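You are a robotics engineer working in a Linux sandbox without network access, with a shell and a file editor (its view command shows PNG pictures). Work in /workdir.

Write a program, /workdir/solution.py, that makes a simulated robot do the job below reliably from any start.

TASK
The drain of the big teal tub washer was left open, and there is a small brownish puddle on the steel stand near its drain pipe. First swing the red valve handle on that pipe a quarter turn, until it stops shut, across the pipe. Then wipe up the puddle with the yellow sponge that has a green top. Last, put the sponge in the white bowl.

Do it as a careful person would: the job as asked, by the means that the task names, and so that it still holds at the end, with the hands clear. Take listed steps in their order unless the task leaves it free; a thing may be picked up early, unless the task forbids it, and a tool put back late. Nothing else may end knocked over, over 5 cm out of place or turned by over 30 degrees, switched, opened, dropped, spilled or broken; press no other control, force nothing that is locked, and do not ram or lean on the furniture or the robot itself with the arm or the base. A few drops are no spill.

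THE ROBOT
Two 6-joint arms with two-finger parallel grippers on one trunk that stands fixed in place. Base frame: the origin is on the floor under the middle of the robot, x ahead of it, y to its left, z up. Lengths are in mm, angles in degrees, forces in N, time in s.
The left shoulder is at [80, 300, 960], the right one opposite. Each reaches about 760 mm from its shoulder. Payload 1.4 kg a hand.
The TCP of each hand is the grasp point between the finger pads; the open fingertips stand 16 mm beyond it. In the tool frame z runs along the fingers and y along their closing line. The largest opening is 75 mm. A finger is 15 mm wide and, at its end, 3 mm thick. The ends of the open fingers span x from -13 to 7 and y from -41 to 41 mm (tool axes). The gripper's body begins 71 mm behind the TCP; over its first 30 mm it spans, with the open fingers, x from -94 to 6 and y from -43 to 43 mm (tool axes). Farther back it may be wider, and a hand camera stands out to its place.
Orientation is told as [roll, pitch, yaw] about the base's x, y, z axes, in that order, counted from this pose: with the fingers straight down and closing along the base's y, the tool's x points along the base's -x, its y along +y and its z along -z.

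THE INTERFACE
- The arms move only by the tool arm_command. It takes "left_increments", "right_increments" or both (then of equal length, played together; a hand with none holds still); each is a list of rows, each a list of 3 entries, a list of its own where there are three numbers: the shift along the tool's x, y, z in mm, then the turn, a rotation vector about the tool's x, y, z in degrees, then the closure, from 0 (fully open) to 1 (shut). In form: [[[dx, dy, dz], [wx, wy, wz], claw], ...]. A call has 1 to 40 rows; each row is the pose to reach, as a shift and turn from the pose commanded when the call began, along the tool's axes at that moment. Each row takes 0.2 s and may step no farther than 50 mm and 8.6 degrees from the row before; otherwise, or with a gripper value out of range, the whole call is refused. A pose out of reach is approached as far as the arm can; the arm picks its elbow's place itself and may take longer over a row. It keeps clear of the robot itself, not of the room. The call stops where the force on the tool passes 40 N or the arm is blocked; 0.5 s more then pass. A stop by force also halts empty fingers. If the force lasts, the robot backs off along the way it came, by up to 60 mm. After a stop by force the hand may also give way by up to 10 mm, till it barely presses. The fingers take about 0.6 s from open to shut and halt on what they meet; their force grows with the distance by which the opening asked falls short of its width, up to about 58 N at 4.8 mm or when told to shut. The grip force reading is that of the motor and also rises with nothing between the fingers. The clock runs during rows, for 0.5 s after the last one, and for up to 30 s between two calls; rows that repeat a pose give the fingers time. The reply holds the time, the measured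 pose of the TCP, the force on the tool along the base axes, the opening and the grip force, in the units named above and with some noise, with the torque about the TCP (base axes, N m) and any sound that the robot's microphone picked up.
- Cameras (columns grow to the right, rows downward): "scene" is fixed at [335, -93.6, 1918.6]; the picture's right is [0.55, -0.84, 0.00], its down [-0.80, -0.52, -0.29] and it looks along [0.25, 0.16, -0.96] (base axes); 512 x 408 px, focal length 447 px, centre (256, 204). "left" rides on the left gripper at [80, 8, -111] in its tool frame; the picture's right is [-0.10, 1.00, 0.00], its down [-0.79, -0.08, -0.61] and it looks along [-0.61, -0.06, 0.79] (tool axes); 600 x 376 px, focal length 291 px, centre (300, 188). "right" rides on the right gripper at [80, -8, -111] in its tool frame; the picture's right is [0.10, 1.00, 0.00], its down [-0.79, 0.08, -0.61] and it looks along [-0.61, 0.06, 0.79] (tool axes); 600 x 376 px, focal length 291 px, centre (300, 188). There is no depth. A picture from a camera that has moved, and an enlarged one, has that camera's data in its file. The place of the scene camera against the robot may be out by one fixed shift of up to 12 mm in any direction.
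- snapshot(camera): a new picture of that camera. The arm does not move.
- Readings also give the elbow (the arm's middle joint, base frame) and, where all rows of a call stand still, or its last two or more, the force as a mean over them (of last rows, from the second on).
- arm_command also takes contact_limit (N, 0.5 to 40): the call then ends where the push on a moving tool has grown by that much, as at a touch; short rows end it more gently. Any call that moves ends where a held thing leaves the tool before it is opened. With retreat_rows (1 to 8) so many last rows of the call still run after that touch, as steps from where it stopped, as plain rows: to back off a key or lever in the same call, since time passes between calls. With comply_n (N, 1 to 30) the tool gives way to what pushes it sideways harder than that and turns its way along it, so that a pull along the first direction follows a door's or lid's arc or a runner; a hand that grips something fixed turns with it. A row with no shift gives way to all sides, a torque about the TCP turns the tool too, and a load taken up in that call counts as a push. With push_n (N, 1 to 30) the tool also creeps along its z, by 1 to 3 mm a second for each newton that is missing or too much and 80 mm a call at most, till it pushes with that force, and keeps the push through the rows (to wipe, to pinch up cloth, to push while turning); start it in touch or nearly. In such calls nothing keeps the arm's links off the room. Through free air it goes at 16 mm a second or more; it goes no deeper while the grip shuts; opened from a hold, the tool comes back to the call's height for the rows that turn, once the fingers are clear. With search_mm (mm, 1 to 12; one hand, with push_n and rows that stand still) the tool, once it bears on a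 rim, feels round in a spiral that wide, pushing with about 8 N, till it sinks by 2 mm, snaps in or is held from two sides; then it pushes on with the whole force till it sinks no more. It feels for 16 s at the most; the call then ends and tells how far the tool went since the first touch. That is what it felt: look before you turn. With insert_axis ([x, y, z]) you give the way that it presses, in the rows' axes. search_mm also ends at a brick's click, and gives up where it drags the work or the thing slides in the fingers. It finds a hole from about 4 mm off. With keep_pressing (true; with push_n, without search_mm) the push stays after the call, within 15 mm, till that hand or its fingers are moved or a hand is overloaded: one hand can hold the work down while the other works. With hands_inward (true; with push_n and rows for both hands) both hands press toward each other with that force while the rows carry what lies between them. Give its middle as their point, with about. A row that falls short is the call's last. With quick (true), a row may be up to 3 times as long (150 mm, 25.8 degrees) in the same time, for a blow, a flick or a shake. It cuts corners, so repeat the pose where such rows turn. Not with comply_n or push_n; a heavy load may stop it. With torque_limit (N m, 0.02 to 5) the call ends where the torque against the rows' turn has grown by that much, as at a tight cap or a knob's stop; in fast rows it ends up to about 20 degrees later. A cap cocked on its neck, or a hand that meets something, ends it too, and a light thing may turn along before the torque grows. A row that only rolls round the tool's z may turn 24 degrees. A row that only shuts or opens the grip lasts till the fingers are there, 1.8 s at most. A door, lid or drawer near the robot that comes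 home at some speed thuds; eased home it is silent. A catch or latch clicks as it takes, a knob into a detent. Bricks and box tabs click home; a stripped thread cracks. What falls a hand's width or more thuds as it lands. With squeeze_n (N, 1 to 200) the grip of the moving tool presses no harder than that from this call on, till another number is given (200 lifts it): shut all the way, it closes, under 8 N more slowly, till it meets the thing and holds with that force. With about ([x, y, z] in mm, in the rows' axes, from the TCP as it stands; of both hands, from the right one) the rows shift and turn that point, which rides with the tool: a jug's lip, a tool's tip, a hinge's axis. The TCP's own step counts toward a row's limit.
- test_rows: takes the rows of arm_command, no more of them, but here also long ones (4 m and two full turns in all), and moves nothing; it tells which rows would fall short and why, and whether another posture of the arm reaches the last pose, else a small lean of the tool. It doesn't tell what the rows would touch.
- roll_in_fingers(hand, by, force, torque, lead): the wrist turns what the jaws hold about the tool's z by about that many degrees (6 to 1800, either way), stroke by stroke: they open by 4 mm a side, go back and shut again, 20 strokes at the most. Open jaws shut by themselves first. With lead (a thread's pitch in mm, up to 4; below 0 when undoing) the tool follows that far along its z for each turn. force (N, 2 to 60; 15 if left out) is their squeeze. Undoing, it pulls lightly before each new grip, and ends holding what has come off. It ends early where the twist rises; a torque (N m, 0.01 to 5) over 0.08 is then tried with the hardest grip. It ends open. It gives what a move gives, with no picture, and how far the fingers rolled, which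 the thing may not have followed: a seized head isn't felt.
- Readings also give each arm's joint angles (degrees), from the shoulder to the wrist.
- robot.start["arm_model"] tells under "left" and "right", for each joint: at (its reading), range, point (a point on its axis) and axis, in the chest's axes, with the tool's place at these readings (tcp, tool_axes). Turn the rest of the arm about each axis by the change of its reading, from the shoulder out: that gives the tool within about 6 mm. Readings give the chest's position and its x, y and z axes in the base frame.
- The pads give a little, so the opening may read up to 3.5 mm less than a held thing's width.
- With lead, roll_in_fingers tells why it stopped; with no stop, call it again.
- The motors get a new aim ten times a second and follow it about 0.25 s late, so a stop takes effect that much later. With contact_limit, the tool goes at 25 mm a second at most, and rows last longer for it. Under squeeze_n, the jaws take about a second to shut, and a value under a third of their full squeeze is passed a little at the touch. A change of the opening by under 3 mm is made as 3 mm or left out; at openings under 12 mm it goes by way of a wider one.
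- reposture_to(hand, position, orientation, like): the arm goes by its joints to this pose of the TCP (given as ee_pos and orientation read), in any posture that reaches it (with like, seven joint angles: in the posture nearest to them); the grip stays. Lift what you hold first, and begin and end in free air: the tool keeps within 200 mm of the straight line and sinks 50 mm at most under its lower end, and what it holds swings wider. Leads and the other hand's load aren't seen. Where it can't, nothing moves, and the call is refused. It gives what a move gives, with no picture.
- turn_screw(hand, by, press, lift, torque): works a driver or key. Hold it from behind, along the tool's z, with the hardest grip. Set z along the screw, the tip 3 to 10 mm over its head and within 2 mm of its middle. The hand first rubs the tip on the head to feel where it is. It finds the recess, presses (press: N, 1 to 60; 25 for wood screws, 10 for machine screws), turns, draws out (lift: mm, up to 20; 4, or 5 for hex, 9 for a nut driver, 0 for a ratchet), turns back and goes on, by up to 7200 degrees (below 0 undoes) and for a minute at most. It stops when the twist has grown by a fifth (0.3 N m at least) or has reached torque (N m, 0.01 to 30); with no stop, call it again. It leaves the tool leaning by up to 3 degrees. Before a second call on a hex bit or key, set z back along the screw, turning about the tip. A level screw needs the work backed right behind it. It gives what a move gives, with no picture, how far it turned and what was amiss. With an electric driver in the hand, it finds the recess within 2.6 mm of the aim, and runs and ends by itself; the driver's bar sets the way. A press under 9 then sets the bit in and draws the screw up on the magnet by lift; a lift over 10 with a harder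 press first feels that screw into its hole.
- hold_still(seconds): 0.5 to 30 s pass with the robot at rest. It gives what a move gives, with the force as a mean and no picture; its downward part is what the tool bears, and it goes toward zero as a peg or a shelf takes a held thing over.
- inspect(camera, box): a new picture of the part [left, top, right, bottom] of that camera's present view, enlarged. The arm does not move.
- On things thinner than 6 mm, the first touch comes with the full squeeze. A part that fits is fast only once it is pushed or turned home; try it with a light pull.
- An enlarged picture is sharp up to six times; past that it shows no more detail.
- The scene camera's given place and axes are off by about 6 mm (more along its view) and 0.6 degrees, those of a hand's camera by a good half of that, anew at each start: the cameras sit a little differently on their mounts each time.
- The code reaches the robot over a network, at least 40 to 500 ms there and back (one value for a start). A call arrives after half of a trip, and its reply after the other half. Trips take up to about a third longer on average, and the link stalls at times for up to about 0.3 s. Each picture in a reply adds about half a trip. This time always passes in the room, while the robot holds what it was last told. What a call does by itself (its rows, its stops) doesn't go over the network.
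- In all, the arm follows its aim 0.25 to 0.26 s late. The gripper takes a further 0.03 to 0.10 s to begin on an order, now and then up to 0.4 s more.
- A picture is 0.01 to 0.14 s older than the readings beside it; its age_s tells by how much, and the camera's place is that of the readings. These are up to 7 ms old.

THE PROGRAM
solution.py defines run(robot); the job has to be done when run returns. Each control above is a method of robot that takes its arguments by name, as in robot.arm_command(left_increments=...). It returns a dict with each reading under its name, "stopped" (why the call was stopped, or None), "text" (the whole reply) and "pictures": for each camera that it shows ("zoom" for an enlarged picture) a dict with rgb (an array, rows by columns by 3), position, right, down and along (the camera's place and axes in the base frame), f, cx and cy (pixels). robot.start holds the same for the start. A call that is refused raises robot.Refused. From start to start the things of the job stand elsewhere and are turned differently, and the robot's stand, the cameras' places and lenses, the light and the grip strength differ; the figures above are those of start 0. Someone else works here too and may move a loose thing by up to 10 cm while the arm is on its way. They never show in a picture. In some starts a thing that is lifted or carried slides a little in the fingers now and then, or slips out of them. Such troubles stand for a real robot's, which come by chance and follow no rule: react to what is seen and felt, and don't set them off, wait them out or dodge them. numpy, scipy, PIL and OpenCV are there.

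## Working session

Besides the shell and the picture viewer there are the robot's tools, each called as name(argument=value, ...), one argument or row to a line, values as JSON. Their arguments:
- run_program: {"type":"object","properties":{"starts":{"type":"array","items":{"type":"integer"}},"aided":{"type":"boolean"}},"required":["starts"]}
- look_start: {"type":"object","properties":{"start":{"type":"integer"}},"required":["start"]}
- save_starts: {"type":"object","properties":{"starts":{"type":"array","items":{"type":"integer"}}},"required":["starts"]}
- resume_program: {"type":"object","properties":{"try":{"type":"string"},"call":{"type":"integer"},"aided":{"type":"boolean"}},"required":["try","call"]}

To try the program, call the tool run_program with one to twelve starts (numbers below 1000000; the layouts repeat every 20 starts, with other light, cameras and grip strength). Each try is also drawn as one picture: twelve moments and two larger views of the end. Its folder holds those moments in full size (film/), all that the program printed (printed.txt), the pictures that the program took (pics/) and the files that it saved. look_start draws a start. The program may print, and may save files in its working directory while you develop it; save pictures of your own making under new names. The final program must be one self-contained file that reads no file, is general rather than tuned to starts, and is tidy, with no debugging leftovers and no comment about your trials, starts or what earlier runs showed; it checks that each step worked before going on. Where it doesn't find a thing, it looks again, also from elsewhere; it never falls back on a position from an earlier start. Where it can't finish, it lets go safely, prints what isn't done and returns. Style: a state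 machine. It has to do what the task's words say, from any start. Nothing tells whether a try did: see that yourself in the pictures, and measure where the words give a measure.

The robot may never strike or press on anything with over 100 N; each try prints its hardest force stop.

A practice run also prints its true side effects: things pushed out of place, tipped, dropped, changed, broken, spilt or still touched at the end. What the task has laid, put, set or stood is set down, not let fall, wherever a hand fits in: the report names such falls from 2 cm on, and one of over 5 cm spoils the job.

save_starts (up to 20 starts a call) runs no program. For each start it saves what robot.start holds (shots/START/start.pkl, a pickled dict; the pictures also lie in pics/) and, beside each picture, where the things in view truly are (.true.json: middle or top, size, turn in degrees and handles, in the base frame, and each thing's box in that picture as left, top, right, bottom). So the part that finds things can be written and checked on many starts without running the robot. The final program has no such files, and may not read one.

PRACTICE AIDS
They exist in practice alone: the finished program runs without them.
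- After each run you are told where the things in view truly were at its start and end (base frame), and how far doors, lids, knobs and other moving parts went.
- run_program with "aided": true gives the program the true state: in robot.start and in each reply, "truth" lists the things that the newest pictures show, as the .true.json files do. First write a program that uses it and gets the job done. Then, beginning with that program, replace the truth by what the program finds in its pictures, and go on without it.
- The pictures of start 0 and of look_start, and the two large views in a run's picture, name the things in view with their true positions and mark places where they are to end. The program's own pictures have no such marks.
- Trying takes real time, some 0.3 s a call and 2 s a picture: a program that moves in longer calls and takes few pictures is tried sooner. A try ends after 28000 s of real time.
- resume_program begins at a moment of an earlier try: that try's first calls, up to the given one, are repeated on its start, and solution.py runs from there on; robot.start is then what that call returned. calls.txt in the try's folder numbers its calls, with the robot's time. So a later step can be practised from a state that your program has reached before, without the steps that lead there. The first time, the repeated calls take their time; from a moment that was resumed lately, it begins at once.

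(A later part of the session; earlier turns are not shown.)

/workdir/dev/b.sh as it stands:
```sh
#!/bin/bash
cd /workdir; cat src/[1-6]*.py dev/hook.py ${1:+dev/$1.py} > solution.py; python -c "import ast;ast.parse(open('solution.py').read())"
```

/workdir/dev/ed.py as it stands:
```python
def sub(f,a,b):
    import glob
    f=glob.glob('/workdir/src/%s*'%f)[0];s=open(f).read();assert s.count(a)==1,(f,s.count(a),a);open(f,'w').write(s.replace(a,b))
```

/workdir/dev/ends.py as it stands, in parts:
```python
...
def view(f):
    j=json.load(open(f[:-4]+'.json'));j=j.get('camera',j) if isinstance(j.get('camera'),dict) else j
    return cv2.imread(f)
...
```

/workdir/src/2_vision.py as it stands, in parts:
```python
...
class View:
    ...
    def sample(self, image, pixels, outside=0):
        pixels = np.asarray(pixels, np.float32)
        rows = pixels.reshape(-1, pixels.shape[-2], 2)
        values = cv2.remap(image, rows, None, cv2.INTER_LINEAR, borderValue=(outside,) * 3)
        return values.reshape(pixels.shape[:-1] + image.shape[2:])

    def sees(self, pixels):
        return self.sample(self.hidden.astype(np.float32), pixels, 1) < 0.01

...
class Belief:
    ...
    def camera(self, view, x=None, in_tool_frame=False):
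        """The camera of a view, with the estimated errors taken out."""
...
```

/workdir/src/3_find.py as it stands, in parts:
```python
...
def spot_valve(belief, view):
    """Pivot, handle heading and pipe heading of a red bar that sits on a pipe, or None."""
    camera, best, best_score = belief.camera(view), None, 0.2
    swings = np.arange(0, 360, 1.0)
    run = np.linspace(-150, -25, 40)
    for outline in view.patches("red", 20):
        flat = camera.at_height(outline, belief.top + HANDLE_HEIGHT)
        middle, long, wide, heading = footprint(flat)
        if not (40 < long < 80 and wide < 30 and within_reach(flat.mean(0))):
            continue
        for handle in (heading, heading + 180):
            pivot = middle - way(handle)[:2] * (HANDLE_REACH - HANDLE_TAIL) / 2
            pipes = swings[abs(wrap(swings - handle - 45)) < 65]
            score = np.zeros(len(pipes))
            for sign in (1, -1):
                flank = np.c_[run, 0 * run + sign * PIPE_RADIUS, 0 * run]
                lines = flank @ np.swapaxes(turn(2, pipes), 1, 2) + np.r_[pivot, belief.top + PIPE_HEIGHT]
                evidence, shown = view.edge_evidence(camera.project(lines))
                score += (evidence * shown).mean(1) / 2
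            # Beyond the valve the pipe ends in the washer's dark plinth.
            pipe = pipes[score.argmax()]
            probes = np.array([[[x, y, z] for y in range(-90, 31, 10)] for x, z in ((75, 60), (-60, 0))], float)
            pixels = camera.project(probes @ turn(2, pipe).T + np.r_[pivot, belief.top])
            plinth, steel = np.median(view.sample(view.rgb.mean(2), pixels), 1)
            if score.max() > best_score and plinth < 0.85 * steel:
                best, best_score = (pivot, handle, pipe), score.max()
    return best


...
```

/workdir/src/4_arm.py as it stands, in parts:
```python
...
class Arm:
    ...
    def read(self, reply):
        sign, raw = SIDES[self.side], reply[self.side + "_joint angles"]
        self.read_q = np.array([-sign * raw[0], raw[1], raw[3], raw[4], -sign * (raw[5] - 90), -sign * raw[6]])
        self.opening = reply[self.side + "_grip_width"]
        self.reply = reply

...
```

```bash
cd /workdir && cat src/6_job.py
```

```text
# ---------------------------------------------------------------- the job

State = enum.Enum("State", "CLEAR_VIEW FIND_VALVE SHUT_VALVE CHECK_VALVE FIND_PUDDLE FIND_SPONGE SHIFT_SPONGE "
                           "GRASP_SPONGE WIPE CHECK_STAND FIND_BOWL PUT_IN_BOWL CHECK_BOWL RECOVER DONE")


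class Job:
    """The state machine. Each state is a method that returns the next state."""

    MOST_VISITS = 10
    SQUEEZE, WIPING_PUSH, DRAGGING_PUSH = 15, 4, 3
    CARRYING_HEIGHT = BOWL_HEIGHT + 22

    def __init__(self, robot):
        self.robot, self.belief = robot, Belief()
        self.arms = {side: Arm(robot, side, self.belief) for side in SIDES}
        self.room = self.arm = self.overview = self.spill = None
        self.visits = collections.Counter()
        self.calibrated, self.fingers_fitted = set(), set()
        self.valve_shut = self.wiped = self.in_bowl = False

    def run(self):
        state = State.CLEAR_VIEW
        while state is not State.DONE and self.visits[state] < self.MOST_VISITS:
            self.visits[state] += 1
            try:
                state = getattr(self, state.name.lower())()
            except (Trouble, self.robot.Refused) as trouble:
                print(f"{state.name}: {trouble}")
                state = State.RECOVER
        if state is not State.DONE:
            try:
                self.recover()
            except (Trouble, self.robot.Refused) as trouble:
                print(f"The arms stay where they are: {trouble}")
        steps = {"shutting the valve": self.valve_shut, "wiping up the puddle": self.wiped,
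                 "putting the sponge in the bowl": self.in_bowl}
        left = [step for step, done in steps.items() if not done]
        print("Not done: " + ", ".join(left) if left else "All done.")

    # -------- looking

    def scene(self, around=None, span=200.0):
        """A picture of the scene camera, or of so many mm round a place, with the arms masked out."""
        if around is None:
            view = self.overview = View(self.robot.snapshot(camera="scene")["pictures"]["scene"], "scene")
        else:
            camera, size = self.belief.camera(self.overview), np.array(self.overview.hidden.shape[::-1])
            half = min(0.5, span / 2 * camera.focal / camera.depth(around) / size[1]) * size
            middle = np.clip(camera.project(around), half, size - half)
            box = [int(value) for value in np.r_[middle - half, middle + half]]
            view = View(self.robot.inspect(camera="scene", box=box)["pictures"]["zoom"], "scene", self.overview.gain)
        camera = self.belief.camera(view)
        for arm in self.arms.values():
            centres, radii = arm_spheres(arm.side, arm.q, arm.opening, arm.load)
            for pixel, radius in zip(camera.project(centres), (radii + 10) * camera.focal / camera.depth(centres)):
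                cv2.circle(view.hidden, (int(pixel[0]), int(pixel[1])), int(radius), 1, -1)
        return view

    def closer(self, view, point, span):
        """An enlarged picture of a place that the scene camera shows; a hand's picture serves as it is."""
        return self.scene(point, span) if view.source == "scene" else view

    def picture(self, arm):
        """A picture of a hand's camera, with the bowl masked out where it stands before the sponge."""
        view, belief = arm.picture(), self.belief
        if self.room is not None and self.room.bowl_stands:
            camera, foot = belief.camera(view), belief.place("bowl")
            bowl = foot + np.vstack([RIM + BOWL_HEIGHT * UP, 0.7 * RIM])
            bowl = bowl[camera.depth(bowl) > 10]
            if len(bowl) > 2 and length(foot - camera.position) < length(belief.place("sponge") - camera.position):
                view.hide(camera.project(bowl), 8)
        return view

    def views(self):
        """Pictures to search in: the scene, the scene with the arms elsewhere, then the hands' cameras."""
        yield self.scene()
        free = [arm for arm in self.arms.values() if arm.grasp is None]
        for swivel in (-30, 70):
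            for arm in free:
                self.move(arm, np.r_[swivel * SIDES[arm.side], TUCKED], 220)
            yield self.scene()
        for arm in free:
            for swivel in (45, 10, -25):
                self.move(arm, np.r_[swivel * SIDES[arm.side], LOOKOUT], 220)
                yield arm.picture()
            self.park(arm)

    def search(self, locate, name):
        if not any(locate(view) for view in self.views()):
            raise Trouble(f"the {name} is nowhere to be seen")

    def locate_valve(self, view):
        belief, found = self.belief, spot_valve(self.belief, view)
        if found is None:
            return False
        pivot, handle, pipe = found
        belief.restart("valve", [*pivot, handle])
        if not belief.observe(self.closer(view, belief.place("valve", HANDLE_HEIGHT), 180), "red"):
            return False
        self.room = Room(belief, pipe)
        return True

    def locate_puddle(self, view):
        belief, room = self.belief, self.room
        spills = spot_spills(belief, room, view, 200)
        if spills:
            view = self.closer(view, spills[0].mean(0), 300)
            spills = spot_spills(belief, room, view, 200)
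        if not spills:
            return False
        middle = spills[0].mean(0)
        belief.restart("puddle", middle[:2])
        belief.shapes["brown"] = self.spill = (spills[0] - middle)[::8]
        return belief.observe(view, "brown")

    def locate_sponge(self, view):
        belief = self.belief
        for rough in spot_sponges(belief, self.room, view):
            close = self.closer(view, np.r_[rough[:2], belief.top + SPONGE[2]], 180)
            fits = [(copy.deepcopy(belief).fit_sponge(close, rough, roll), roll) for roll in (0, 90, -90, 180)]
            agreement, roll = max(fits)
            log('   sponge', close.n, rough, agreement, roll)  # DEV
            if agreement > 0.6:
                belief.fit_sponge(close, rough, roll)
                self.room.sponge_lies = True
                return True
        return False

    def locate_bowl(self, view):
        for candidate in bowl_candidates(self.belief, self.room, view):
            close = self.closer(view, candidate, 240)
            centre = spot_bowl(self.belief, close, candidate, 0.55)
            if centre is not None and self.belief.observe_bowl(close, centre):
                self.room.bowl_stands = True
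                return True
        return False

    def study(self, arm, name, viewpoints):
        """Look at the valve or the sponge from some distances, swings and rolls; tells whether the last look fits."""
        belief, views, seen = self.belief, [], False
        puddle_intact = ("brown" in belief.shapes and not self.visits[State.WIPE]
                         and length(belief.place("sponge") - belief.place("puddle")) > 110)
        for viewpoint in viewpoints:
            goal = plan_look(self.room, arm, belief.place(name, HANDLE_HEIGHT if name == "valve" else 15), *viewpoint)
            if goal is None:
                continue
            self.move(arm, goal)
            views.append(self.picture(arm))
            seen = belief.observe(views[-1], "red")
            if puddle_intact:
                belief.observe(views[-1], "brown")
            if name == "sponge":
                seen = belief.observe(views[-1], *LAYERS)
        if views and arm.side not in self.fingers_fitted and belief.fit_fingers(views):
            self.fingers_fitted.add(arm.side)
        return seen

    def calibrate(self, arm, viewpoints):
        """Find an arm's errors anew from how its camera shows the valve; tells whether that worked."""
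        self.belief.restart(arm.side)
        self.calibrated.add(arm.side)
        return self.study(arm, "valve", viewpoints)

    def sponge_in_place(self, arm):
        """A last look at the sponge from just above it."""
        self.belief.loosen("sponge", [3, 3, 2])
        return self.belief.observe(self.picture(arm), *LAYERS)

    def bowl_in_place(self, hand_view):
        """A last look at the bowl from just above it."""
        rim = self.belief.place("bowl", BOWL_HEIGHT)
        found = [spot_bowl(self.belief, view, rim, 0.25) for view in (hand_view, self.scene(rim, 240))]
        return any(centre is not None and length(centre - rim) < 10 for centre in found)

    # -------- moving

    def nearest_arm(self, *names):
        places = np.array([self.belief.place(name) for name in names])
        return self.arms[min(SIDES, key=lambda side: radius_of(places, side).max())]

    @property
    def reach(self):
        """How far out the sponge still has to be carried."""
        bowl, puddle = [radius_of(self.belief.place(name), self.arm.side) for name in ("bowl", "puddle")]
        return max(bowl - 30, 0 if self.wiped else puddle + 8)

    def go(self, arm, path, speed, push=(0, 0, 0)):
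        if not arm.follow(path, speed, push):
            raise Trouble(arm.reply["stopped"] or "the arm fell short of its goal")

    def move(self, arm, goal, speed=170.0):
        arm.renew_aim()
        self.go(arm, goal if self.room is None else plan_route(self.room, arm, goal), speed)
        if length(arm.miss) > 7:
            # So large a miss in free air means that the robot's aim has drifted from the one kept here.
            arm.aim_known = False

    def park(self, arm):
        """Fold an arm up where it hides nothing of the work place."""
        poses = np.array([np.r_[swivel * SIDES[arm.side], TUCKED] for swivel in (25, *range(-35, 100, 10))])
        goal = poses[0]
        if self.room is not None:
            spots = self.room.world(np.c_[tuple(grid([-120, -20, 80], np.arange(0, 561, 80), [0]))])
            goal = plan_aside(self.room, arm, poses, self.belief.camera(self.overview), spots)
        if abs(arm.goal - goal).max() > 5:
            self.move(arm, goal, 220)

    def step_aside(self, arm, place, radius, height=0):
        """Swing an arm out of the scene camera's line of sight to a place."""
        arm.renew_aim()
        swivel, lift = grid([0, *range(-48, 49, 4)], [0, 2, 5, 9])
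        poses = plan_lift(self.room, arm, arm.goal, height) + swivel[:, None] * SWIVEL - lift[:, None] * SHOULDER
        spots = np.vstack([place, place + radius * way(np.arange(0, 360, 45))])
        self.move(arm, plan_aside(self.room, arm, poses, self.belief.camera(self.overview), spots), 120)

    def check_hold(self, view=None):
        """Make sure that the sponge still sits well in the fingers: by feel, and in the hand's picture if given."""
        arm = self.arm
        if arm.grasp is None or arm.opening < 2:
            arm.grasp = None
            raise Trouble("the sponge has slipped out")
        slid = arm.opening < 0.5 * arm.grasp.width or not (view is None or shows_load(self.belief, view, arm.load))
        if slid and self.visits[State.GRASP_SPONGE] < 4:
            raise Trouble("the sponge has slid in the fingers")

    def release(self, arm):
        """Let go of the sponge and draw the hand back."""
        arm.grip(WIDEST)
        arm.grasp, arm.aim_known = None, False
        arm.slide(55 * UP - 12 * arm.pose[1][:, 2])

    # -------- the states

    def clear_view(self):
        for arm in self.arms.values():
            tcp, axes = arm.pose
            self.go(arm, inverse(arm.side, np.r_[tcp[:2], max(tcp[2], 975)], axes @ turn(1, -10))[0], 120)
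            self.park(arm)
        return State.FIND_VALVE

    def find_valve(self):
        """Find the valve, and the other things so as to keep clear of them."""
        self.search(self.locate_valve, "valve")
        for arm in self.arms.values():
            self.park(arm)
        view = self.scene()
        for locate in (self.locate_sponge, self.locate_bowl, self.locate_puddle):
            locate(view)
        self.arm = self.nearest_arm("valve")
        if not self.calibrate(self.arm, [(220, 20, -20), (150, -20, 20), (90, 0, 0)]):
            raise Trouble("the hand's camera does not show the valve handle")
        if abs(self.room.handle_angle) < 5:
            # A handle that stands fully open shows the pipe's heading better than the pipe does.
            self.room.heading += self.room.handle_angle
        return State.SHUT_VALVE

    def shut_valve(self):
        """Fork the handle, swing it round, and pull ever harder until it goes no farther."""
        arm, room, belief = self.arm, self.room, self.belief
        start = plan_swing(room, arm)[0][0]
        arm.grip(FORK_OPENING)
        self.move(arm, shifted(arm.side, start, 10 * UP - 24 * forward(arm.side, start)[1][:, 2]), 100)
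        if not belief.observe(self.picture(arm), "red"):
            raise Trouble("the valve handle is not before the fingers")
        path, angles = plan_swing(room, arm)
        start = path[0]
        self.move(arm, shifted(arm.side, start, 8 * UP - 20 * forward(arm.side, start)[1][:, 2]), 60)
        self.go(arm, start, 40)
        arm.grip(13)
        pulls = way(room.heading + np.maximum(angles, SHUT) - 90)
        for part in np.array_split(np.arange(len(path)), 4):
            self.go(arm, path[part], 45, 6 * pulls[part[-1]])
            if arm.opening < 13.7 and length(arm.miss) > 14:
                raise Trouble("the fingers have missed the valve handle")
        reached = np.inf
        for force in range(9, 28, 3):
            tcp, axes = arm.pose
            before, reached = reached, bearing(room.local(tcp + axes @ FORK))
            at_stop = reached < SHUT - 22 or (reached < SHUT + 7 and before - reached < 1.2)
            if at_stop or not arm.follow(path[-1], push=force * pulls[-1]):
                break
        arm.follow(arm.q)
        arm.grip(FORK_OPENING)
        arm.aim_known = False
        arm.slide(6 * UP - 30 * arm.pose[1][:, 2])
        arm.slide(25 * UP - 15 * arm.pose[1][:, 2], 80)
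        arm.grip(WIDEST)
        belief["valve"][2] = room.heading + np.clip(reached, SHUT, 0)
        belief.loosen("valve", [0, 0, 25])
        return State.CHECK_VALVE

    def check_valve(self):
        if not self.study(self.arm, "valve", [(110, 0, 0)]):
            raise Trouble("the valve handle is not where it should be")
        self.valve_shut = self.room.handle_angle < SHUT + (2.5 if self.visits[State.SHUT_VALVE] < 2 else 4.5)
        return State.FIND_PUDDLE if self.valve_shut else State.SHUT_VALVE

    def find_puddle(self):
        self.park(self.arm)
        self.search(self.locate_puddle, "puddle")
        return State.FIND_SPONGE

    def find_sponge(self):
        self.park(self.arm)
        self.search(self.locate_bowl, "bowl")
        self.search(self.locate_sponge, "sponge")
        arm = self.arm = self.nearest_arm("sponge", "puddle", "bowl")
        if arm.side not in self.calibrated:
            self.calibrate(arm, [(280, 0, -20), (200, 10, 20)])
        if not self.study(arm, "sponge", [(210, -20, -20), (130, 15, 15)]):
            self.calibrated.discard(arm.side)
            return State.FIND_SPONGE
        lenient = self.visits[State.SHIFT_SPONGE] >= 3
        return State.GRASP_SPONGE if plan_grasp(self.room, arm, self.reach, lenient) else State.SHIFT_SPONGE

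    def shift_sponge(self):
        """Turn and drag a sponge that cannot be taken as it lies."""
        arm, plan = self.arm, plan_shift(self.room, self.arm, self.reach)
        if plan is None:
            return State.GRASP_SPONGE
        path, opening = plan
        planned = self.belief.place("sponge")
        arm.grip(opening)
        self.move(arm, shifted(arm.side, path[0], 25 * UP), 120)
        if self.sponge_in_place(arm) and length(self.belief.place("sponge") - planned) < 8:
            self.go(arm, path[0], 40)
            self.go(arm, path[0], 40, -self.DRAGGING_PUSH * UP)
            self.go(arm, path, 45, -self.DRAGGING_PUSH * UP)
            self.go(arm, arm.goal, 40)
            arm.slide(40 * UP)
        arm.grip(WIDEST)
        return State.FIND_SPONGE

    def grasp_sponge(self):
        arm, room, belief = self.arm, self.room, self.belief
        planned, high = np.full(3, np.inf), belief.sponge_size[2]
        for _ in range(4):
            plan = plan_grasp(room, arm, self.reach, lenient=True)
            if plan is None:
                raise Trouble("the sponge cannot be taken where it lies")
            q, grasp = plan
            if length(belief.place("sponge") - planned) < 6:
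                break
            planned = belief.place("sponge")
            self.move(arm, shifted(arm.side, q, (high + 15) * UP), 120)
            if not self.sponge_in_place(arm):
                return State.FIND_SPONGE
        descent = [shifted(arm.side, q, height * UP) for height in np.linspace(high + 7, 0, 5)]
        self.move(arm, descent[0], 60)
        self.go(arm, descent, 40)
        if arm.miss[2] < (-8 if self.visits[State.GRASP_SPONGE] < 4 else -14):
            raise Trouble("a finger has landed on something")
        arm.grip(0, squeeze_n=self.SQUEEZE)
        if arm.opening < 8:
            raise Trouble("the fingers have missed the sponge")
        arm.grasp, grasp.width, room.sponge_lies = grasp, arm.opening, False
        arm.slide(22 * UP)
        self.check_hold(arm.picture())
        if self.wiped:
            return State.FIND_BOWL
        return State.CHECK_STAND if self.visits[State.WIPE] else State.WIPE

    def wipe(self):
        arm, push = self.arm, -self.WIPING_PUSH * UP
        path = plan_wipe(self.room, arm, self.belief.place("puddle") + self.spill)
        self.move(arm, shifted(arm.side, path[0], 18 * UP), 100)
        self.check_hold(arm.picture())
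        self.go(arm, path[0], 40)
        self.go(arm, path[0], 40, push)
        self.go(arm, path, 55, push)
        self.go(arm, arm.goal, 40)
        arm.slide(22 * UP)
        self.check_hold()
        return State.CHECK_STAND

    def check_stand(self):
        """Look for what is left of the puddle; a part that cannot be seen counts as left."""
        belief, place = self.belief, self.belief.place("puddle")
        radius = length(belief.shapes["brown"]).max()
        self.step_aside(self.arm, place, radius + 10)
        self.check_hold()
        view, outline = self.scene(place, 260), belief.corners("brown")
        spills = spot_spills(belief, self.room, view, 10)
        spills = [spill for spill in spills if length(spill - place).min() < radius + 20]
        left = np.vstack(spills + [outline[~view.sees(belief.expected(view, "brown"))]])
        self.wiped = not len(left)
        if self.wiped or self.visits[State.WIPE] >= 6:
            return State.FIND_BOWL
        self.spill = left - place
        return State.WIPE

    def find_bowl(self):
        self.step_aside(self.arm, self.belief.place("bowl", BOWL_HEIGHT), BOWL_RIM, self.CARRYING_HEIGHT)
        self.search(self.locate_bowl, "bowl")
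        return State.PUT_IN_BOWL

    def put_in_bowl(self):
        arm = self.arm
        self.check_hold()
        q = plan_release(self.room, arm)
        above = plan_lift(self.room, arm, q, self.CARRYING_HEIGHT)
        self.move(arm, above, 110)
        view = arm.picture()
        self.check_hold(view)
        if not self.bowl_in_place(view) and self.visits[State.PUT_IN_BOWL] < 3:
            return State.FIND_BOWL
        self.go(arm, q, 35)
        if arm.miss[2] < -14 and self.visits[State.PUT_IN_BOWL] < 5:
            print("The sponge has caught on the bowl's rim.")
            self.go(arm, above, 50)
            return State.FIND_BOWL
        if arm.miss[2] < -5:
            # The sponge drags on the bowl's wall: help it down.
            self.go(arm, q, 35, -1.5 * UP)
            self.go(arm, q, 35)
        self.release(arm)
        return State.CHECK_BOWL

    def check_bowl(self):
        belief = self.belief
        self.park(self.arm)
        self.search(self.locate_bowl, "bowl")
        rim = belief.place("bowl", BOWL_HEIGHT)
        view = self.scene(rim, 240)
        outlines = view.patches("green", 60) + view.patches("yellow", 60)
        flats = [belief.camera(view).at_height(outline, rim[2]) for outline in outlines]
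        inside = [flat for flat in flats if length(flat - rim).max() < BOWL_RIM + 6]
        self.in_bowl = sum(map(area_of, inside)) > 0.3 * SPONGE[0] * SPONGE[1]
        return State.DONE if self.in_bowl else State.FIND_SPONGE

    def recover(self):
        """Set the sponge down if it is held, draw the hand clear, and go on with the first step still open."""
        for arm in self.arms.values():
            arm.aim_known = False
        arm = self.arm
        if arm is not None and arm.grasp is not None:
            q = plan_rest(self.room, arm)
            self.move(arm, shifted(arm.side, q, 30 * UP), 100)
            self.go(arm, q, 35)
            self.release(arm)
        elif arm is not None:
            arm.grip(min(WIDEST, arm.opening + 20))
            arm.slide(40 * UP - 20 * arm.pose[1][:, 2])
            arm.grip(WIDEST)
        for arm in self.arms.values():
            self.park(arm)
        if not self.valve_shut:
            return State.FIND_VALVE
        if self.wiped:
            return State.CHECK_BOWL
        return State.FIND_SPONGE if self.visits[State.FIND_SPONGE] else State.FIND_PUDDLE


def run(robot):
    Job(robot).run()
```

```bash
cd /workdir && cat src/4_arm.py src/5_plan.py
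```

```text
# ---------------------------------------------------------------- moving an arm

def travel(side, path):
    """The tool's shifts and turns from each set of joint angles to the next."""
    tcp, axes = forward(side, path)
    return length(np.diff(tcp, axis=0)), length(to_rotvec(axes[1:] @ np.swapaxes(axes[:-1], 1, 2)))


def levers(side, q):
    """The TCP's shift for one degree of each joint."""
    return 100 * (forward(side, q + 0.01 * np.eye(6))[0] - forward(side, q)[0])


def between(start, end, count):
    """So many evenly spaced steps that lead from start to end."""
    return np.linspace(start, end, int(max(1, np.ceil(count))) + 1)[1:]


class Arm:
    """One arm. Its methods take and give true joint angles: the readings plus their estimated errors.

    The joints are springs with friction. So the aim that is sent leads the target by the friction,
    by the sag, and by the give under the force that the tool is to exert.
    """

    FRICTION = np.array([0.2, 0.88, 0.48, 0.38, 0.33, 0.32])
    SAG = np.array([0, 0, 0.38, -0.19, 0, 0])
    STIFFNESS = np.radians([80e3, 80e3, 80e3, 10e3, 10e3, 10e3])

    def __init__(self, robot, side, belief):
        self.robot, self.side, self.belief = robot, side, belief
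        self.claw = 0.0
        self.grasp = None
        self.read(robot.start)
        self.start_afresh(aim_known=False)

    def start_afresh(self, aim_known):
        self.aim, self.target, self.aim_known = self.read_q.copy(), self.read_q.copy(), aim_known
        self.lead, self.push = np.zeros(6), np.zeros(3)

    def read(self, reply):
        sign, raw = SIDES[self.side], reply[self.side + "_joint angles"]
        self.read_q = np.array([-sign * raw[0], raw[1], raw[3], raw[4], -sign * (raw[5] - 90), -sign * raw[6]])
        self.opening = reply[self.side + "_grip_width"]
        self.reply = reply

    @property
    def q(self):
        return self.read_q + self.belief[self.side]

    @property
    def pose(self):
        return forward(self.side, self.q)

    @property
    def goal(self):
        """Where the arm was last told to be."""
        return self.target + self.belief[self.side]

    @property
    def miss(self):
        """From where the tool is to where it should be."""
        return forward(self.side, self.target)[0] - forward(self.side, self.read_q)[0]

    @property
    def load(self):
        return None if self.grasp is None else self.grasp.spheres

    def give(self, q, push):
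        """By how much the joints yield when the tool exerts this force."""
        return np.degrees(levers(self.side, q)) @ push / self.STIFFNESS

    def send(self, aims, **options):
        """Play joint-angle aims as rows; tells whether all of them ran."""
        aims = np.vstack([self.aim, aims])
        shifts, swings = travel(self.side, aims)
        aims = np.vstack([between(a, b, max(shift / 44, swing / 7.5))
                          for a, b, shift, swing in zip(aims, aims[1:], shifts, swings)])
        for first in range(0, len(aims), 40):
            tcp, axes = forward(self.side, self.aim)
            part = aims[first:first + 40]
            rows = [[((p - tcp) @ axes).tolist(), to_rotvec(axes.T @ r).tolist(), self.claw]
                    for p, r in zip(*forward(self.side, part))]
            self.read(self.robot.arm_command(**{self.side + "_increments": rows}, **options))
            self.aim = part[-1]
            if "left the tool" in (self.reply["stopped"] or ""):
                self.grasp = None
            if self.reply["stopped"] or "out of reach" in self.reply["text"]:
                self.start_afresh(aim_known=False)
                return False
        return True

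    def follow(self, path, speed=120.0, push=(0, 0, 0), **options):
        """Go through joint angles at this speed (mm/s) while the tool's force changes evenly to push."""
        self.renew_aim()
        targets = [self.target]
        for goal in np.atleast_2d(path) - self.belief[self.side]:
            shifts, swings = travel(self.side, np.linspace(targets[-1], goal, 21))
            targets += list(between(targets[-1], goal, max(100 * shifts.max() / speed, 240 * swings.max() / speed)))
        if speed > 60:
            targets[-1:] = [targets[-2] + share * (targets[-1] - targets[-2]) for share in (0.6, 0.9, 1)]
        targets += [targets[-1]] * int(length(push - self.push) / 2.5 + 2 - len(targets))
        aims = []
        for target, force in zip(targets[1:], between(self.push, push, len(targets) - 1)):
            self.lead = np.clip(self.lead + 8 * (target - self.target), -self.FRICTION, self.FRICTION)
            self.target, self.push = target, force
            aims.append(target + self.lead - self.SAG + self.give(target, force))
        return self.send(np.clip(aims, JOINT_RANGE[:, 0] + 1, JOINT_RANGE[:, 1] - 1), **options)

    def renew_aim(self):
        """After a stop the robot's own aim is not known: give it a new one where the arm is."""
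        if not self.aim_known:
            self.start_afresh(aim_known=True)
            tcp, axes = forward(self.side, self.read_q)
            angles = Rotation.from_matrix(axes @ attitude(0, 0).T).as_euler("xyz", degrees=True)
            try:
                self.read(self.robot.reposture_to(hand=self.side, position=tcp.tolist(), orientation=angles.tolist(),
                                                  like=self.reply[self.side + "_joint angles"]))
            except self.robot.Refused:
                self.aim_known = False

    def grip(self, opening, **options):
        self.renew_aim()
        self.claw = float(np.clip(1 - opening / WIDEST, 0, 1))
        self.send([self.aim] * 3, **options)

    def slide(self, shift, speed=50.0):
        self.renew_aim()
        return self.follow(shifted(self.side, self.goal, shift), speed)

    def picture(self):
        """A picture of the hand's camera at rest, with the fingers and their load masked out."""
        self.read(self.robot.hold_still(seconds=0.5))
        view = View(self.robot.snapshot(camera=self.side)["pictures"][self.side], self.side)
        view.q, view.opening = self.read_q.copy(), self.opening
        camera = self.belief.camera(view, in_tool_frame=True)
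        for sign in (1, -1):
            outer, inner, slanted = finger_edges(self.opening, sign)
            view.hide(camera.project(np.vstack([outer[:2], slanted[:2]])), 5)
            view.hide(camera.project(np.vstack([outer[1:], inner[1:], slanted[1:]])), 6)
        view.hide(camera.project(np.array([[7, y, z] for y in (-66, 66) for z in (-56, -90)])), 6)
        if self.grasp is not None:
            view.hide(camera.project(self.load[:, :3]), 14)
        self.belief.loosen(self.side, Belief.JOINT_PLAY)
        return view

# ---------------------------------------------------------------- planning

FORK, FORK_RADIUS, FORK_OPENING = np.array([-1.0, 0.0, 1.0]), 29.0, 36.0


class Grasp:
    """How the sponge sits in a hand that took it by its long sides, so far behind its middle."""

    def __init__(self, belief, tilt, behind, height):
        self.lying = attitude(0, tilt).T
        self.foot = self.lying @ [behind, 0, -height]
        points = np.vstack([belief.sponge_edge, belief.sponge_edge + belief.sponge_size[2] * UP])
        self.spheres = np.c_[points @ self.lying.T + self.foot, np.zeros(len(points))]
        self.width = None

    def carry(self, side, places, heading, pitch=0.0):
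        """Joint angles, and reach to spare, that bring the middle of the sponge's foot to these places."""
        axes = turn(2, heading) @ turn(1, pitch) @ self.lying.T
        return inverse(side, places - axes @ self.foot, axes)


def cheapest(costs, extra_cost, count=150):
    """Index of the best candidate, once a costly extra term is added for the cheapest few; or None."""
    best, lowest = None, np.inf
    for i in np.argsort(costs)[:count]:
        if costs[i] >= lowest:
            break
        total = costs[i] + extra_cost(i)
        if total < lowest:
            best, lowest = i, total
    return best


def shortfall(value, wanted, least):
    """A cost that grows as a value falls below what is wanted, and is infinite below the least."""
    return np.where(value < least, np.inf, np.maximum(wanted - value, 0))


def plan_route(room, arm, goal):
    """Waypoints from the arm's present goal to a new one, lifted as far as is needed to keep clear."""
    start = arm.goal
    lifts = [(start - first * SHOULDER, goal - second * SHOULDER)
             for first, second in sorted(zip(*grid(*[[0, 2, 4, 8, 14, 22, 32]] * 2)), key=sum)]
    routes = [[up, down, goal] for up, down in lifts]
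    routes += [[up, np.r_[start[0], TUCKED], np.r_[goal[0], TUCKED], down, goal] for up, down in lifts]
    for route in routes:
        path = np.vstack([start] + [between(a, b, abs(b - a).max()) for a, b in zip([start] + route, route)])
        gaps = room.gaps(arm.side, path, arm.opening, arm.load).min(1)
        run = np.r_[0, np.cumsum(travel(arm.side, path)[0])]
        needed = np.minimum(gaps[0] + 0.1 * run, gaps[-1] + 0.1 * (run[-1] - run)).clip(None, 22) - 2
        if (gaps >= needed).all() and (path[:, 1] > JOINT_RANGE[1, 0]).all():
            return route
    raise Trouble("there is no clear way for the arm")


def plan_lift(room, arm, q, height):
    """Joint angles that hold the hand and its load at least so high over the stand, above q or a little beside it."""
    centres, radii = arm_spheres(arm.side, q, arm.opening, arm.load)
    lift = max(0, room.belief.top + height - (centres[:, 2] - radii).min()) * UP
    poses = np.array([shifted(arm.side, q, lift + nudge) for nudge in (0, *14 * way(np.arange(0, 360, 30)))])
    return poses[np.minimum(room.gaps(arm.side, poses, arm.opening, arm.load, ["stand"]).min(1), 10).argmax()]


def plan_look(room, arm, point, distance, swing, roll):
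    """Joint angles that point the fingers at a place from this far, as steeply as they can; or None."""
    off, tilt, back = grid(np.arange(-40, 41, 10), np.arange(15, 66, 5), distance * np.array([1, 1.3, 1.7]))
    axes = attitude(bearing(point - arm_root(arm.side)) + swing + off, tilt, roll)
    q, spare = inverse(arm.side, point - back[:, None] * axes[..., 2], axes)
    costs = tilt + 0.5 * abs(off) + 30 * back / distance + shortfall(spare, 20, 8)
    best = cheapest(costs, lambda i: shortfall(room.gaps(arm.side, q[i], WIDEST).min(), 35, 18), 250)
    return None if best is None else q[best]


def plan_aside(room, arm, poses, camera, spots):
    """Of these joint angles, the earlier ones preferred, those that hide the fewest spots from a camera."""
    centres, radii = arm_spheres(arm.side, poses, arm.opening, arm.load)
    hidden = sum((rod_distance(centres, spot, camera.position, 25) < radii).any(-1) for spot in spots)
    costs = 30 * hidden + abs(poses - poses[0]).sum(1)
    if arm.grasp is not None:
        costs += 60 * ~room.on_stand(forward(arm.side, poses)[0], 45)
    best = cheapest(costs, lambda i: 2 * shortfall(room.gaps(arm.side, poses[i], arm.opening, arm.load).min(), 22, 10))
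    if best is None:
        raise Trouble("the arm has no room to step aside")
    return poses[best]


def plan_swing(room, arm):
    """Joint angles that fork the valve handle and carry it round, and the handle's angle at each.

    The fingers cannot stand upright this far out, so the hand both turns and rolls to keep the
    pads along the handle.
    """
    first, share = room.handle_angle, np.linspace(0, 1, 19)
    angles = first + share * (SHUT - 10 - first)
    start, end, tilt, rise, ahead = [values[:, None] for values in grid(
        np.arange(-40, 31, 10), np.arange(-70, 11, 10), np.arange(32, 77, 4), [-12, -6, 0], [0, 12, 22])]
    headings, tilts = start + share * (end - start), tilt + share * rise
    across = np.radians(headings - (first - ahead + share * (SHUT - 8 - first + ahead)))
    rolls = np.degrees(np.arctan2(np.sin(across), np.cos(across) * np.cos(np.radians(tilts))))
    axes = attitude(room.heading + headings, tilts, rolls)
    q, spare = inverse(arm.side, room.world(FORK_RADIUS * way(angles) + HANDLE_HEIGHT * UP) - axes @ FORK, axes)
    costs = tilts.mean(1) + 0.2 * abs(rolls).mean(1) + 0.3 * ahead[:, 0] + 0.1 * abs(rolls[:, 0])

    def crowding(i):
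        entering = room.gaps(arm.side, q[i, 0], FORK_OPENING, skip=["handle"]).min()
        return 3 * shortfall(min(entering, room.gaps(arm.side, q[i], 18, skip=["handle"]).min()), 7, 0)
    best = cheapest(costs + shortfall(spare.min(1), 14, 6), crowding, 300)
    if best is None:
        raise Trouble("the valve handle cannot be reached")
    return q[best], angles


def grasp_options(room, side, reach):
    """Tilt, distance behind the middle, height and cost of the ways to hold the sponge.

    The cheap ones can bring the sponge's middle as far from the arm's root as reach.
    """
    tilt, behind, higher = grid(np.arange(24, 55, 2), np.arange(0, 29, 4), [0, 3])
    tilt, height = tilt + higher / 2, 0.66 * room.belief.sponge_size[2] + higher
    farthest = arm_root(side) * [1, 1, 0] + np.c_[reach - behind, 0 * tilt, room.belief.top + height]
    spare = inverse(side, farthest, attitude(0, tilt))[1]
    return tilt, behind, height, 0.5 * abs(tilt - 42) + 0.5 * behind + higher + 1.5 * np.maximum(12 - spare, 0)


def plan_grasp(room, arm, reach, lenient):
    """Joint angles for taking the sponge where it lies, and the grasp; None if there is no good one."""
    options = grasp_options(room, arm.side, reach)
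    flip, skew, index = grid([0, 180], [-5, 0, 5], range(len(options[0])))
    tilt, behind, height, costs = [values[index.astype(int)] for values in options]
    headings = room.belief["sponge"][2] + flip
    q, spare = inverse(arm.side, room.belief.place("sponge") + height[:, None] * UP - behind[:, None] * way(headings),
                       attitude(headings + skew, tilt))
    costs = np.where(lenient or costs < costs.min() + 20, costs + abs(skew), np.inf)
    costs += shortfall(spare, 14, 5 if lenient else 9)

    def crowding(i):
        beside = room.gaps(arm.side, q[i], WIDEST, skip=["sponge", "stand"]).min()
        above = room.gaps(arm.side, q[i], WIDEST, skip=["sponge"]).min()
        return shortfall(beside, 12, 3 if lenient else 6) + shortfall(above, 5, 2.5)
    best = cheapest(costs, crowding, 600)
    return None if best is None else (q[best], Grasp(room.belief, tilt[best], behind[best], height[best]))


def shift_goals(room, arm, reach):
    """Shifts and twists that would leave the sponge well placed for a grasp, and their costs."""
    middle, heading = room.belief.place("sponge"), room.belief["sponge"][2]
    x, y, twist = grid(np.arange(-140, 141, 20), np.arange(-140, 141, 20), np.arange(-60, 61, 15))
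    shift = np.c_[x, y, 0 * x]
    headings = bearing(middle + shift - arm_root(arm.side))
    headings += wrap(heading + twist - headings, 180)
    tilt, behind, height, costs = grasp_options(room, arm.side, reach)
    usual = np.where(tilt <= 52, costs, np.inf).argmin()
    q, spare = inverse(arm.side, middle + shift + height[usual] * UP - behind[usual] * way(headings),
                       attitude(headings, tilt[usual]))
    costs = 0.3 * length(shift) + 0.25 * abs(twist) + 1.5 * np.maximum(22 - spare, 0)
    costs += 0.15 * np.maximum(100 - length(middle + shift - room.belief.place("puddle")), 0)
    for i in np.flatnonzero(costs < costs.min() + 70):
        share = np.linspace(0, 1, 5)
        middles = middle + share[:, None] * shift[i]
        edges = middles[:, None] + room.belief.sponge_edge @ turn(2, -heading - share * twist[i])
        passing = room.distances(edges + room.belief.sponge_size[2] * UP, ["stand", "sponge"]).min(1)
        beside = room.gaps(arm.side, q[i], WIDEST, skip=["sponge", "stand"]).min()
        if passing.min() > min(10, passing[0] - 1) and room.on_stand(middle + shift[i], 45):
            yield costs[i] + 1.5 * max(22 - beside, 0), shift[i], twist[i]


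def plan_shift(room, arm, reach):
    """Joint angles, and the opening, for pressing on the sponge's top and dragging it to a better place.

    Two fingertips side by side can also twist it. Far out the hand has to lie so flat that it must
    roll its camera clear of the stand, and then only the lower finger presses.
    """
    middle, heading = room.belief.place("sponge", room.belief.sponge_size[2]), room.belief["sponge"][2]
    out, share = bearing(middle - arm_root(arm.side)), np.linspace(0, 1, 6)
    swing, tilt, roll, back = [values[:, None] for values in grid(
        np.arange(-50, 51, 10), np.arange(36, 77, 4), [-45, 0, 45], [0, 14])]
    opening = np.where(roll[:, 0] == 0, 48.0, WIDEST)
    tip = [7, 0, 16] - np.sign(roll)[..., None] * [0, WIDEST / 2 + 2, 0]
    offset = -back * way(out + wrap(heading - out, 180))

    def paths(shift, twist):
        axes = attitude(out + swing + share * twist, tilt, roll)
        spots = middle + share[:, None] * shift + np.einsum("sij,nj->nsi", turn(2, share * twist), offset)
        return inverse(arm.side, spots - (axes @ tip[..., None])[..., 0], axes)

    def crowding(path, i):
        return 1.5 * shortfall(room.gaps(arm.side, path[i], opening[i], skip=["sponge"]).min(), 16, 7)
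    starts = paths(np.zeros(3), 0)[0][:, 0]
    blocked = np.array([crowding(starts, i) for i in range(len(starts))]) == np.inf
    best, lowest = None, np.inf
    for goal_cost, shift, twist in sorted(shift_goals(room, arm, reach), key=lambda goal: goal[0])[:200]:
        if goal_cost >= lowest:
            break
        q, spare = paths(shift, twist)
        costs = (0.3 * abs(tilt - 48) + 0.4 * back + np.where(roll == 0, 0, np.inf if twist else 15))[:, 0]
        costs = np.where(blocked, np.inf, goal_cost + costs + shortfall(spare.min(1), 12, 6))
        i = cheapest(costs, lambda i: crowding(q, i), 40)
        if i is not None and costs[i] + crowding(q, i) < lowest:
            best, lowest = (q[i], opening[i]), costs[i] + crowding(q, i)
    return best


def plan_wipe(room, arm, spill):
    """Joint angles for rubbing the sponge to and fro, lane by lane, over the points of a spill."""
    out = bearing(spill.mean(0) - arm_root(arm.side))
    flat = spill @ turn(2, out)
    middle, (long, wide, _) = (flat.min(0) + flat.max(0)) / 2, np.ptp(flat, axis=0)
    half, side = max(25, long / 2 - 8), max(6, wide / 2 - 8)
    lanes = np.linspace(-side, side, int(np.ceil(2 * side / 26)) + 1)
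    along, across = np.array([(x, y) for y in lanes for x in (-half, half)] + [(-half, side)]).T
    swing, short = [values[:, None] for values in grid(np.arange(-40, 41, 10), np.arange(0, half + 50, 4))]
    along = along - short * np.where(along > 0, 1, 0.5)
    corners = middle + np.stack([along, across + 0 * along, 0 * along], -1)
    corners = np.concatenate([np.linspace(corners[:, :-1], corners[:, 1:], 4, False, axis=2).reshape(len(swing), -1, 3),
                              corners[:, -1:]], 1)
    q, spare = arm.grasp.carry(arm.side, corners @ turn(2, -out), out + swing)
    costs = (0.3 * abs(swing) + short)[:, 0] + shortfall(spare.min(1), 10, 5)

    def crowding(i):
        return 3 * shortfall(room.gaps(arm.side, q[i, ::2], arm.opening, arm.load, ["stand"]).min(), 15, 3)
    best = cheapest(costs, crowding)
    if best is None:
        raise Trouble("the puddle cannot be reached")
    return q[best]


def plan_rest(room, arm):
    """Joint angles that stand the sponge on a free place close by."""
    tcp, axes = forward(arm.side, arm.goal)
    x, y, swing = grid(np.arange(-200, 201, 20), np.arange(-200, 201, 20), [-20, 0, 20])
    below = tcp + axes @ arm.grasp.foot
    places = np.c_[below[0] + x, below[1] + y, 0 * x + room.belief.top]
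    q, spare = arm.grasp.carry(arm.side, places, bearing(places - arm_root(arm.side)) + swing)
    free = room.on_stand(places, 60) & (length(places - room.belief.place("puddle")) > 100)
    costs = np.where(free, 0.2 * np.hypot(x, y) + 0.2 * abs(swing) + shortfall(spare, 30, 8), np.inf)

    def crowding(i):
        return 2 * shortfall(room.gaps(arm.side, q[i], WIDEST, arm.load, ["stand"]).min(), 25, 8)
    best = cheapest(costs, crowding, 600)
    if best is None:
        raise Trouble("there is no free place for the sponge")
    return q[best]


def plan_release(room, arm):
    """Joint angles that hold the sponge as low as it can be over the middle of the bowl."""
    floor = room.belief.place("bowl")
    out = bearing(floor - arm_root(arm.side))
    swing, pitch, short, height = grid(range(-45, 46, 15), range(-18, 25, 3), [0, 4, 8, 14], range(14, 51, 2))
    places = floor - short[:, None] * way(out) + height[:, None] * UP
    places -= (turn(2, out + swing) @ turn(1, pitch) @ UP - UP) * room.belief.sponge_size[2] / 2
    q, spare = arm.grasp.carry(arm.side, places, out + swing, pitch)
    costs = np.maximum(height, 3 * height - 64) + 0.7 * short + 0.2 * abs(pitch) + 0.05 * abs(swing)
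    costs += shortfall(spare, 10, 4)

    def crowding(i):
        hand = min(room.gaps(arm.side, q[i], opening, skip=["inside"]).min() for opening in (arm.opening, WIDEST))
        load = room.gaps(arm.side, q[i], arm.opening, arm.load, ["inside"]).min()
        return 2 * shortfall(hand, 6, 2) + 0.8 * shortfall(load, 0, -8)
    best = cheapest(costs, crowding, 4000)
    if best is None:
        raise Trouble("the bowl cannot be reached")
    return q[best]
```

```bash
cd /workdir && cp -r src src_old6 && python - <<'E'
exec(open('dev/ed.py').read())
sub(3,"""            plinth, steel = np.median(view.sample(view.rgb.mean(2), pixels), 1)
            if score.max() > best_score and plinth < 0.85 * steel:
""","""            shades, shown = view.sample(view.rgb.mean(2), pixels), view.sees(pixels)
            if shown.sum(1).min() < 4:
                continue
            plinth, steel = [np.median(row[seen]) for row, seen in zip(shades, shown)]
            if score.max() > best_score and plinth < 0.64 * steel:
""")
sub(3,"belief.camera(view), None, 0.2\n","belief.camera(view), None, 0.25\n")
E
cat dev/lay.py | head -30; dev/b.sh; timeout 550 python dev/t_dec.py
```

```text
import pickle,sys,json,glob,time
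for f in sorted(glob.glob('src/[1-5]*.py')):exec(open(f).read())
np.set_printoptions(suppress=True,linewidth=200,precision=0)
def truth(s):
    T={}
    for cam in('left','right','scene'):
        for x in json.load(open(f'shots/{s}/pics/000_{cam}.true.json'))['things']:T[x['name']]=x
    return T
class FakeArm:
    def __init__(s,side):s.side=side;s.opening=75.;s.load=None;s.grasp=None;s.goal=np.r_[45*SIDES[side],TUCKED]
def layout(s):
    T=truth(s);v=T['washer drain valve'];B=Belief()
    h=bearing(np.array(v['handles'][0])-v['pivot']);h=round(h/5)*5
    if s==1:h=-45
    if s in(6,12):h=45
    B.restart('valve',[*v['pivot'][:2],h]);room=Room(B,h)
    c=np.array(T['sponge']['corners']);e=[c[1]-c[0],c[2]-c[1]]
    B.restart('sponge',[*T['sponge']['centre'][:2],wrap(bearing(max(e,key=length)),180)]);room.sponge_lies=True
    B.restart('puddle',room.world([-28,137,0])[:2])
    b=np.array(T['enamel bowl']['centre'][:2])
    if 'bowl' in B.part:B.restart('bowl',b);room.bowl_stands=True
    else:room.bowl=np.r_[b,918]
    side='right' if s==1 else 'left'
    return B,room,FakeArm(side),b
if __name__=='__main__':
  for s in range(20):
    B,room,arm,b=layout(s);root=arm_root(arm.side)
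    sp=B.place('sponge');d=sp-root
    print(s,arm.side,'valve',B['valve'],'sp',B['sponge'],'loc',room.local(sp)[:2],'r %.0f off %.0f'%(length(d[:2]),wrap(B['sponge'][2]-bearing(d),180)),'bowl',b,room.local(np.r_[b,862])[:2],'r %.0f'%length(b-root[:2]),'pud r %.0f'%length((B.place('puddle')-root)[:2]), 'other arm r %.0f'%length((sp-root*[1,-1,1])[:2]))
140 30
true, lowest score
 [[3201.      0.45    0.47   56.06   14.88    0.67]
 [ 519.      0.47    1.08   55.7    14.12   -0.29]
 [ 509.      0.48    0.54   53.48   16.86   -3.45]
 [  19.      0.5     1.21   55.26   13.96    1.65]
 [   6.      0.53    0.48   57.2    15.54    0.32]
 [ 579.      0.53    0.74   53.94   14.39   -0.56]
 [ 578.      0.53    0.51   53.74   16.35   -2.45]
 [ 521.      0.53    0.5    54.07   17.33   -1.58]]
true, palest plinth
 [[  19.      0.5     1.21   55.26   13.96    1.65]
 [ 519.      0.47    1.08   55.7    14.12   -0.29]
 [ 579.      0.53    0.74   53.94   14.39   -0.56]
 [ 509.      0.48    0.54   53.48   16.86   -3.45]
 [1413.      0.69    0.52   51.17   12.74   92.31]]
long 51.091514587402344 57.244163513183594 wide 12.216951370239258 18.91143798828125
false
 [[ 532.      0.58    0.73   55.21   16.1    82.5   238.38  669.73]
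 [1049.      0.49    0.79   55.61   18.74   82.88  238.09  688.24]
 [ 536.      0.48    0.79   57.22   18.72   87.85  239.74  663.95]
 [1049.      0.47    0.79   55.71   18.97   83.15  238.16  688.33]
 [ 746.      0.37    0.73   54.     17.46   80.93  232.13  677.51]
 [ 746.      0.37    0.73   53.82   17.5    77.39  232.28  677.21]
 [ 579.      0.35    0.78   53.27   17.2    96.28  232.3   672.56]
 [ 532.      0.33    0.69   55.21   16.1    -4.5   274.97  675.2 ]
 [1049.      0.3     1.78   55.61   18.74   84.88  275.08  688.96]
 [1049.      0.29    1.78   55.71   18.97   84.15  275.16  688.88]
 [ 536.      0.28    0.7    57.22   18.72   -5.15  276.16  670.46]
 [ 746.      0.27    1.61   53.82   17.5    85.39  269.24  678.9 ]
 [ 746.      0.27    1.61   54.     17.46   87.93  269.13  676.91]
 [ 519.      0.25    1.36   58.29   18.01  109.62  283.    678.38]]
```

```bash
cd /workdir && timeout 570 python dev/t_all.py
```

```text
527 spills [(array([-37., 139.]), 3665), (array([ 12., -25.]), 300)]
[(('bowl', 'hidden'), 1), (('bowl', 'ok'), 77), (('puddle', 'ok'), 78), (('sponge', 'ok'), 78), (('valve', 'hidden'), 2), (('valve', 'ok'), 78)]
```

```bash
cd /workdir && cat src/[1-6]*.py | grep -v '# DEV' > solution.py && python -c "import ast;ast.parse(open('solution.py').read())" && awk 'length>120' solution.py | wc -l && grep -nE 'DEV|log\(|open\(|truth' solution.py; python -m pyflakes solution.py 2>&1 | head; wc -l solution.py; cp solution.py final_v2.py
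```

```text
0
243:            cast = np.log((rgb if source == "scene" else rgb[-30:, 200:420]) + 3).reshape(-1, 3)
268:        warm, pale = np.log((r + 4) / (g + 4)), np.log((g + 4) / (b + 4))
300:        grey = cv2.GaussianBlur(np.log(self.rgb.mean(2) + 10), (0, 0), blur)
600:    grey = cv2.GaussianBlur(np.log(view.rgb[..., 0] + 10), (0, 0), 0.4 * step)
601:    scores, washed_out = [], np.log(247 / view.gain[0] + 10)
python3.13: No module named pyflakes
1596 solution.py
```

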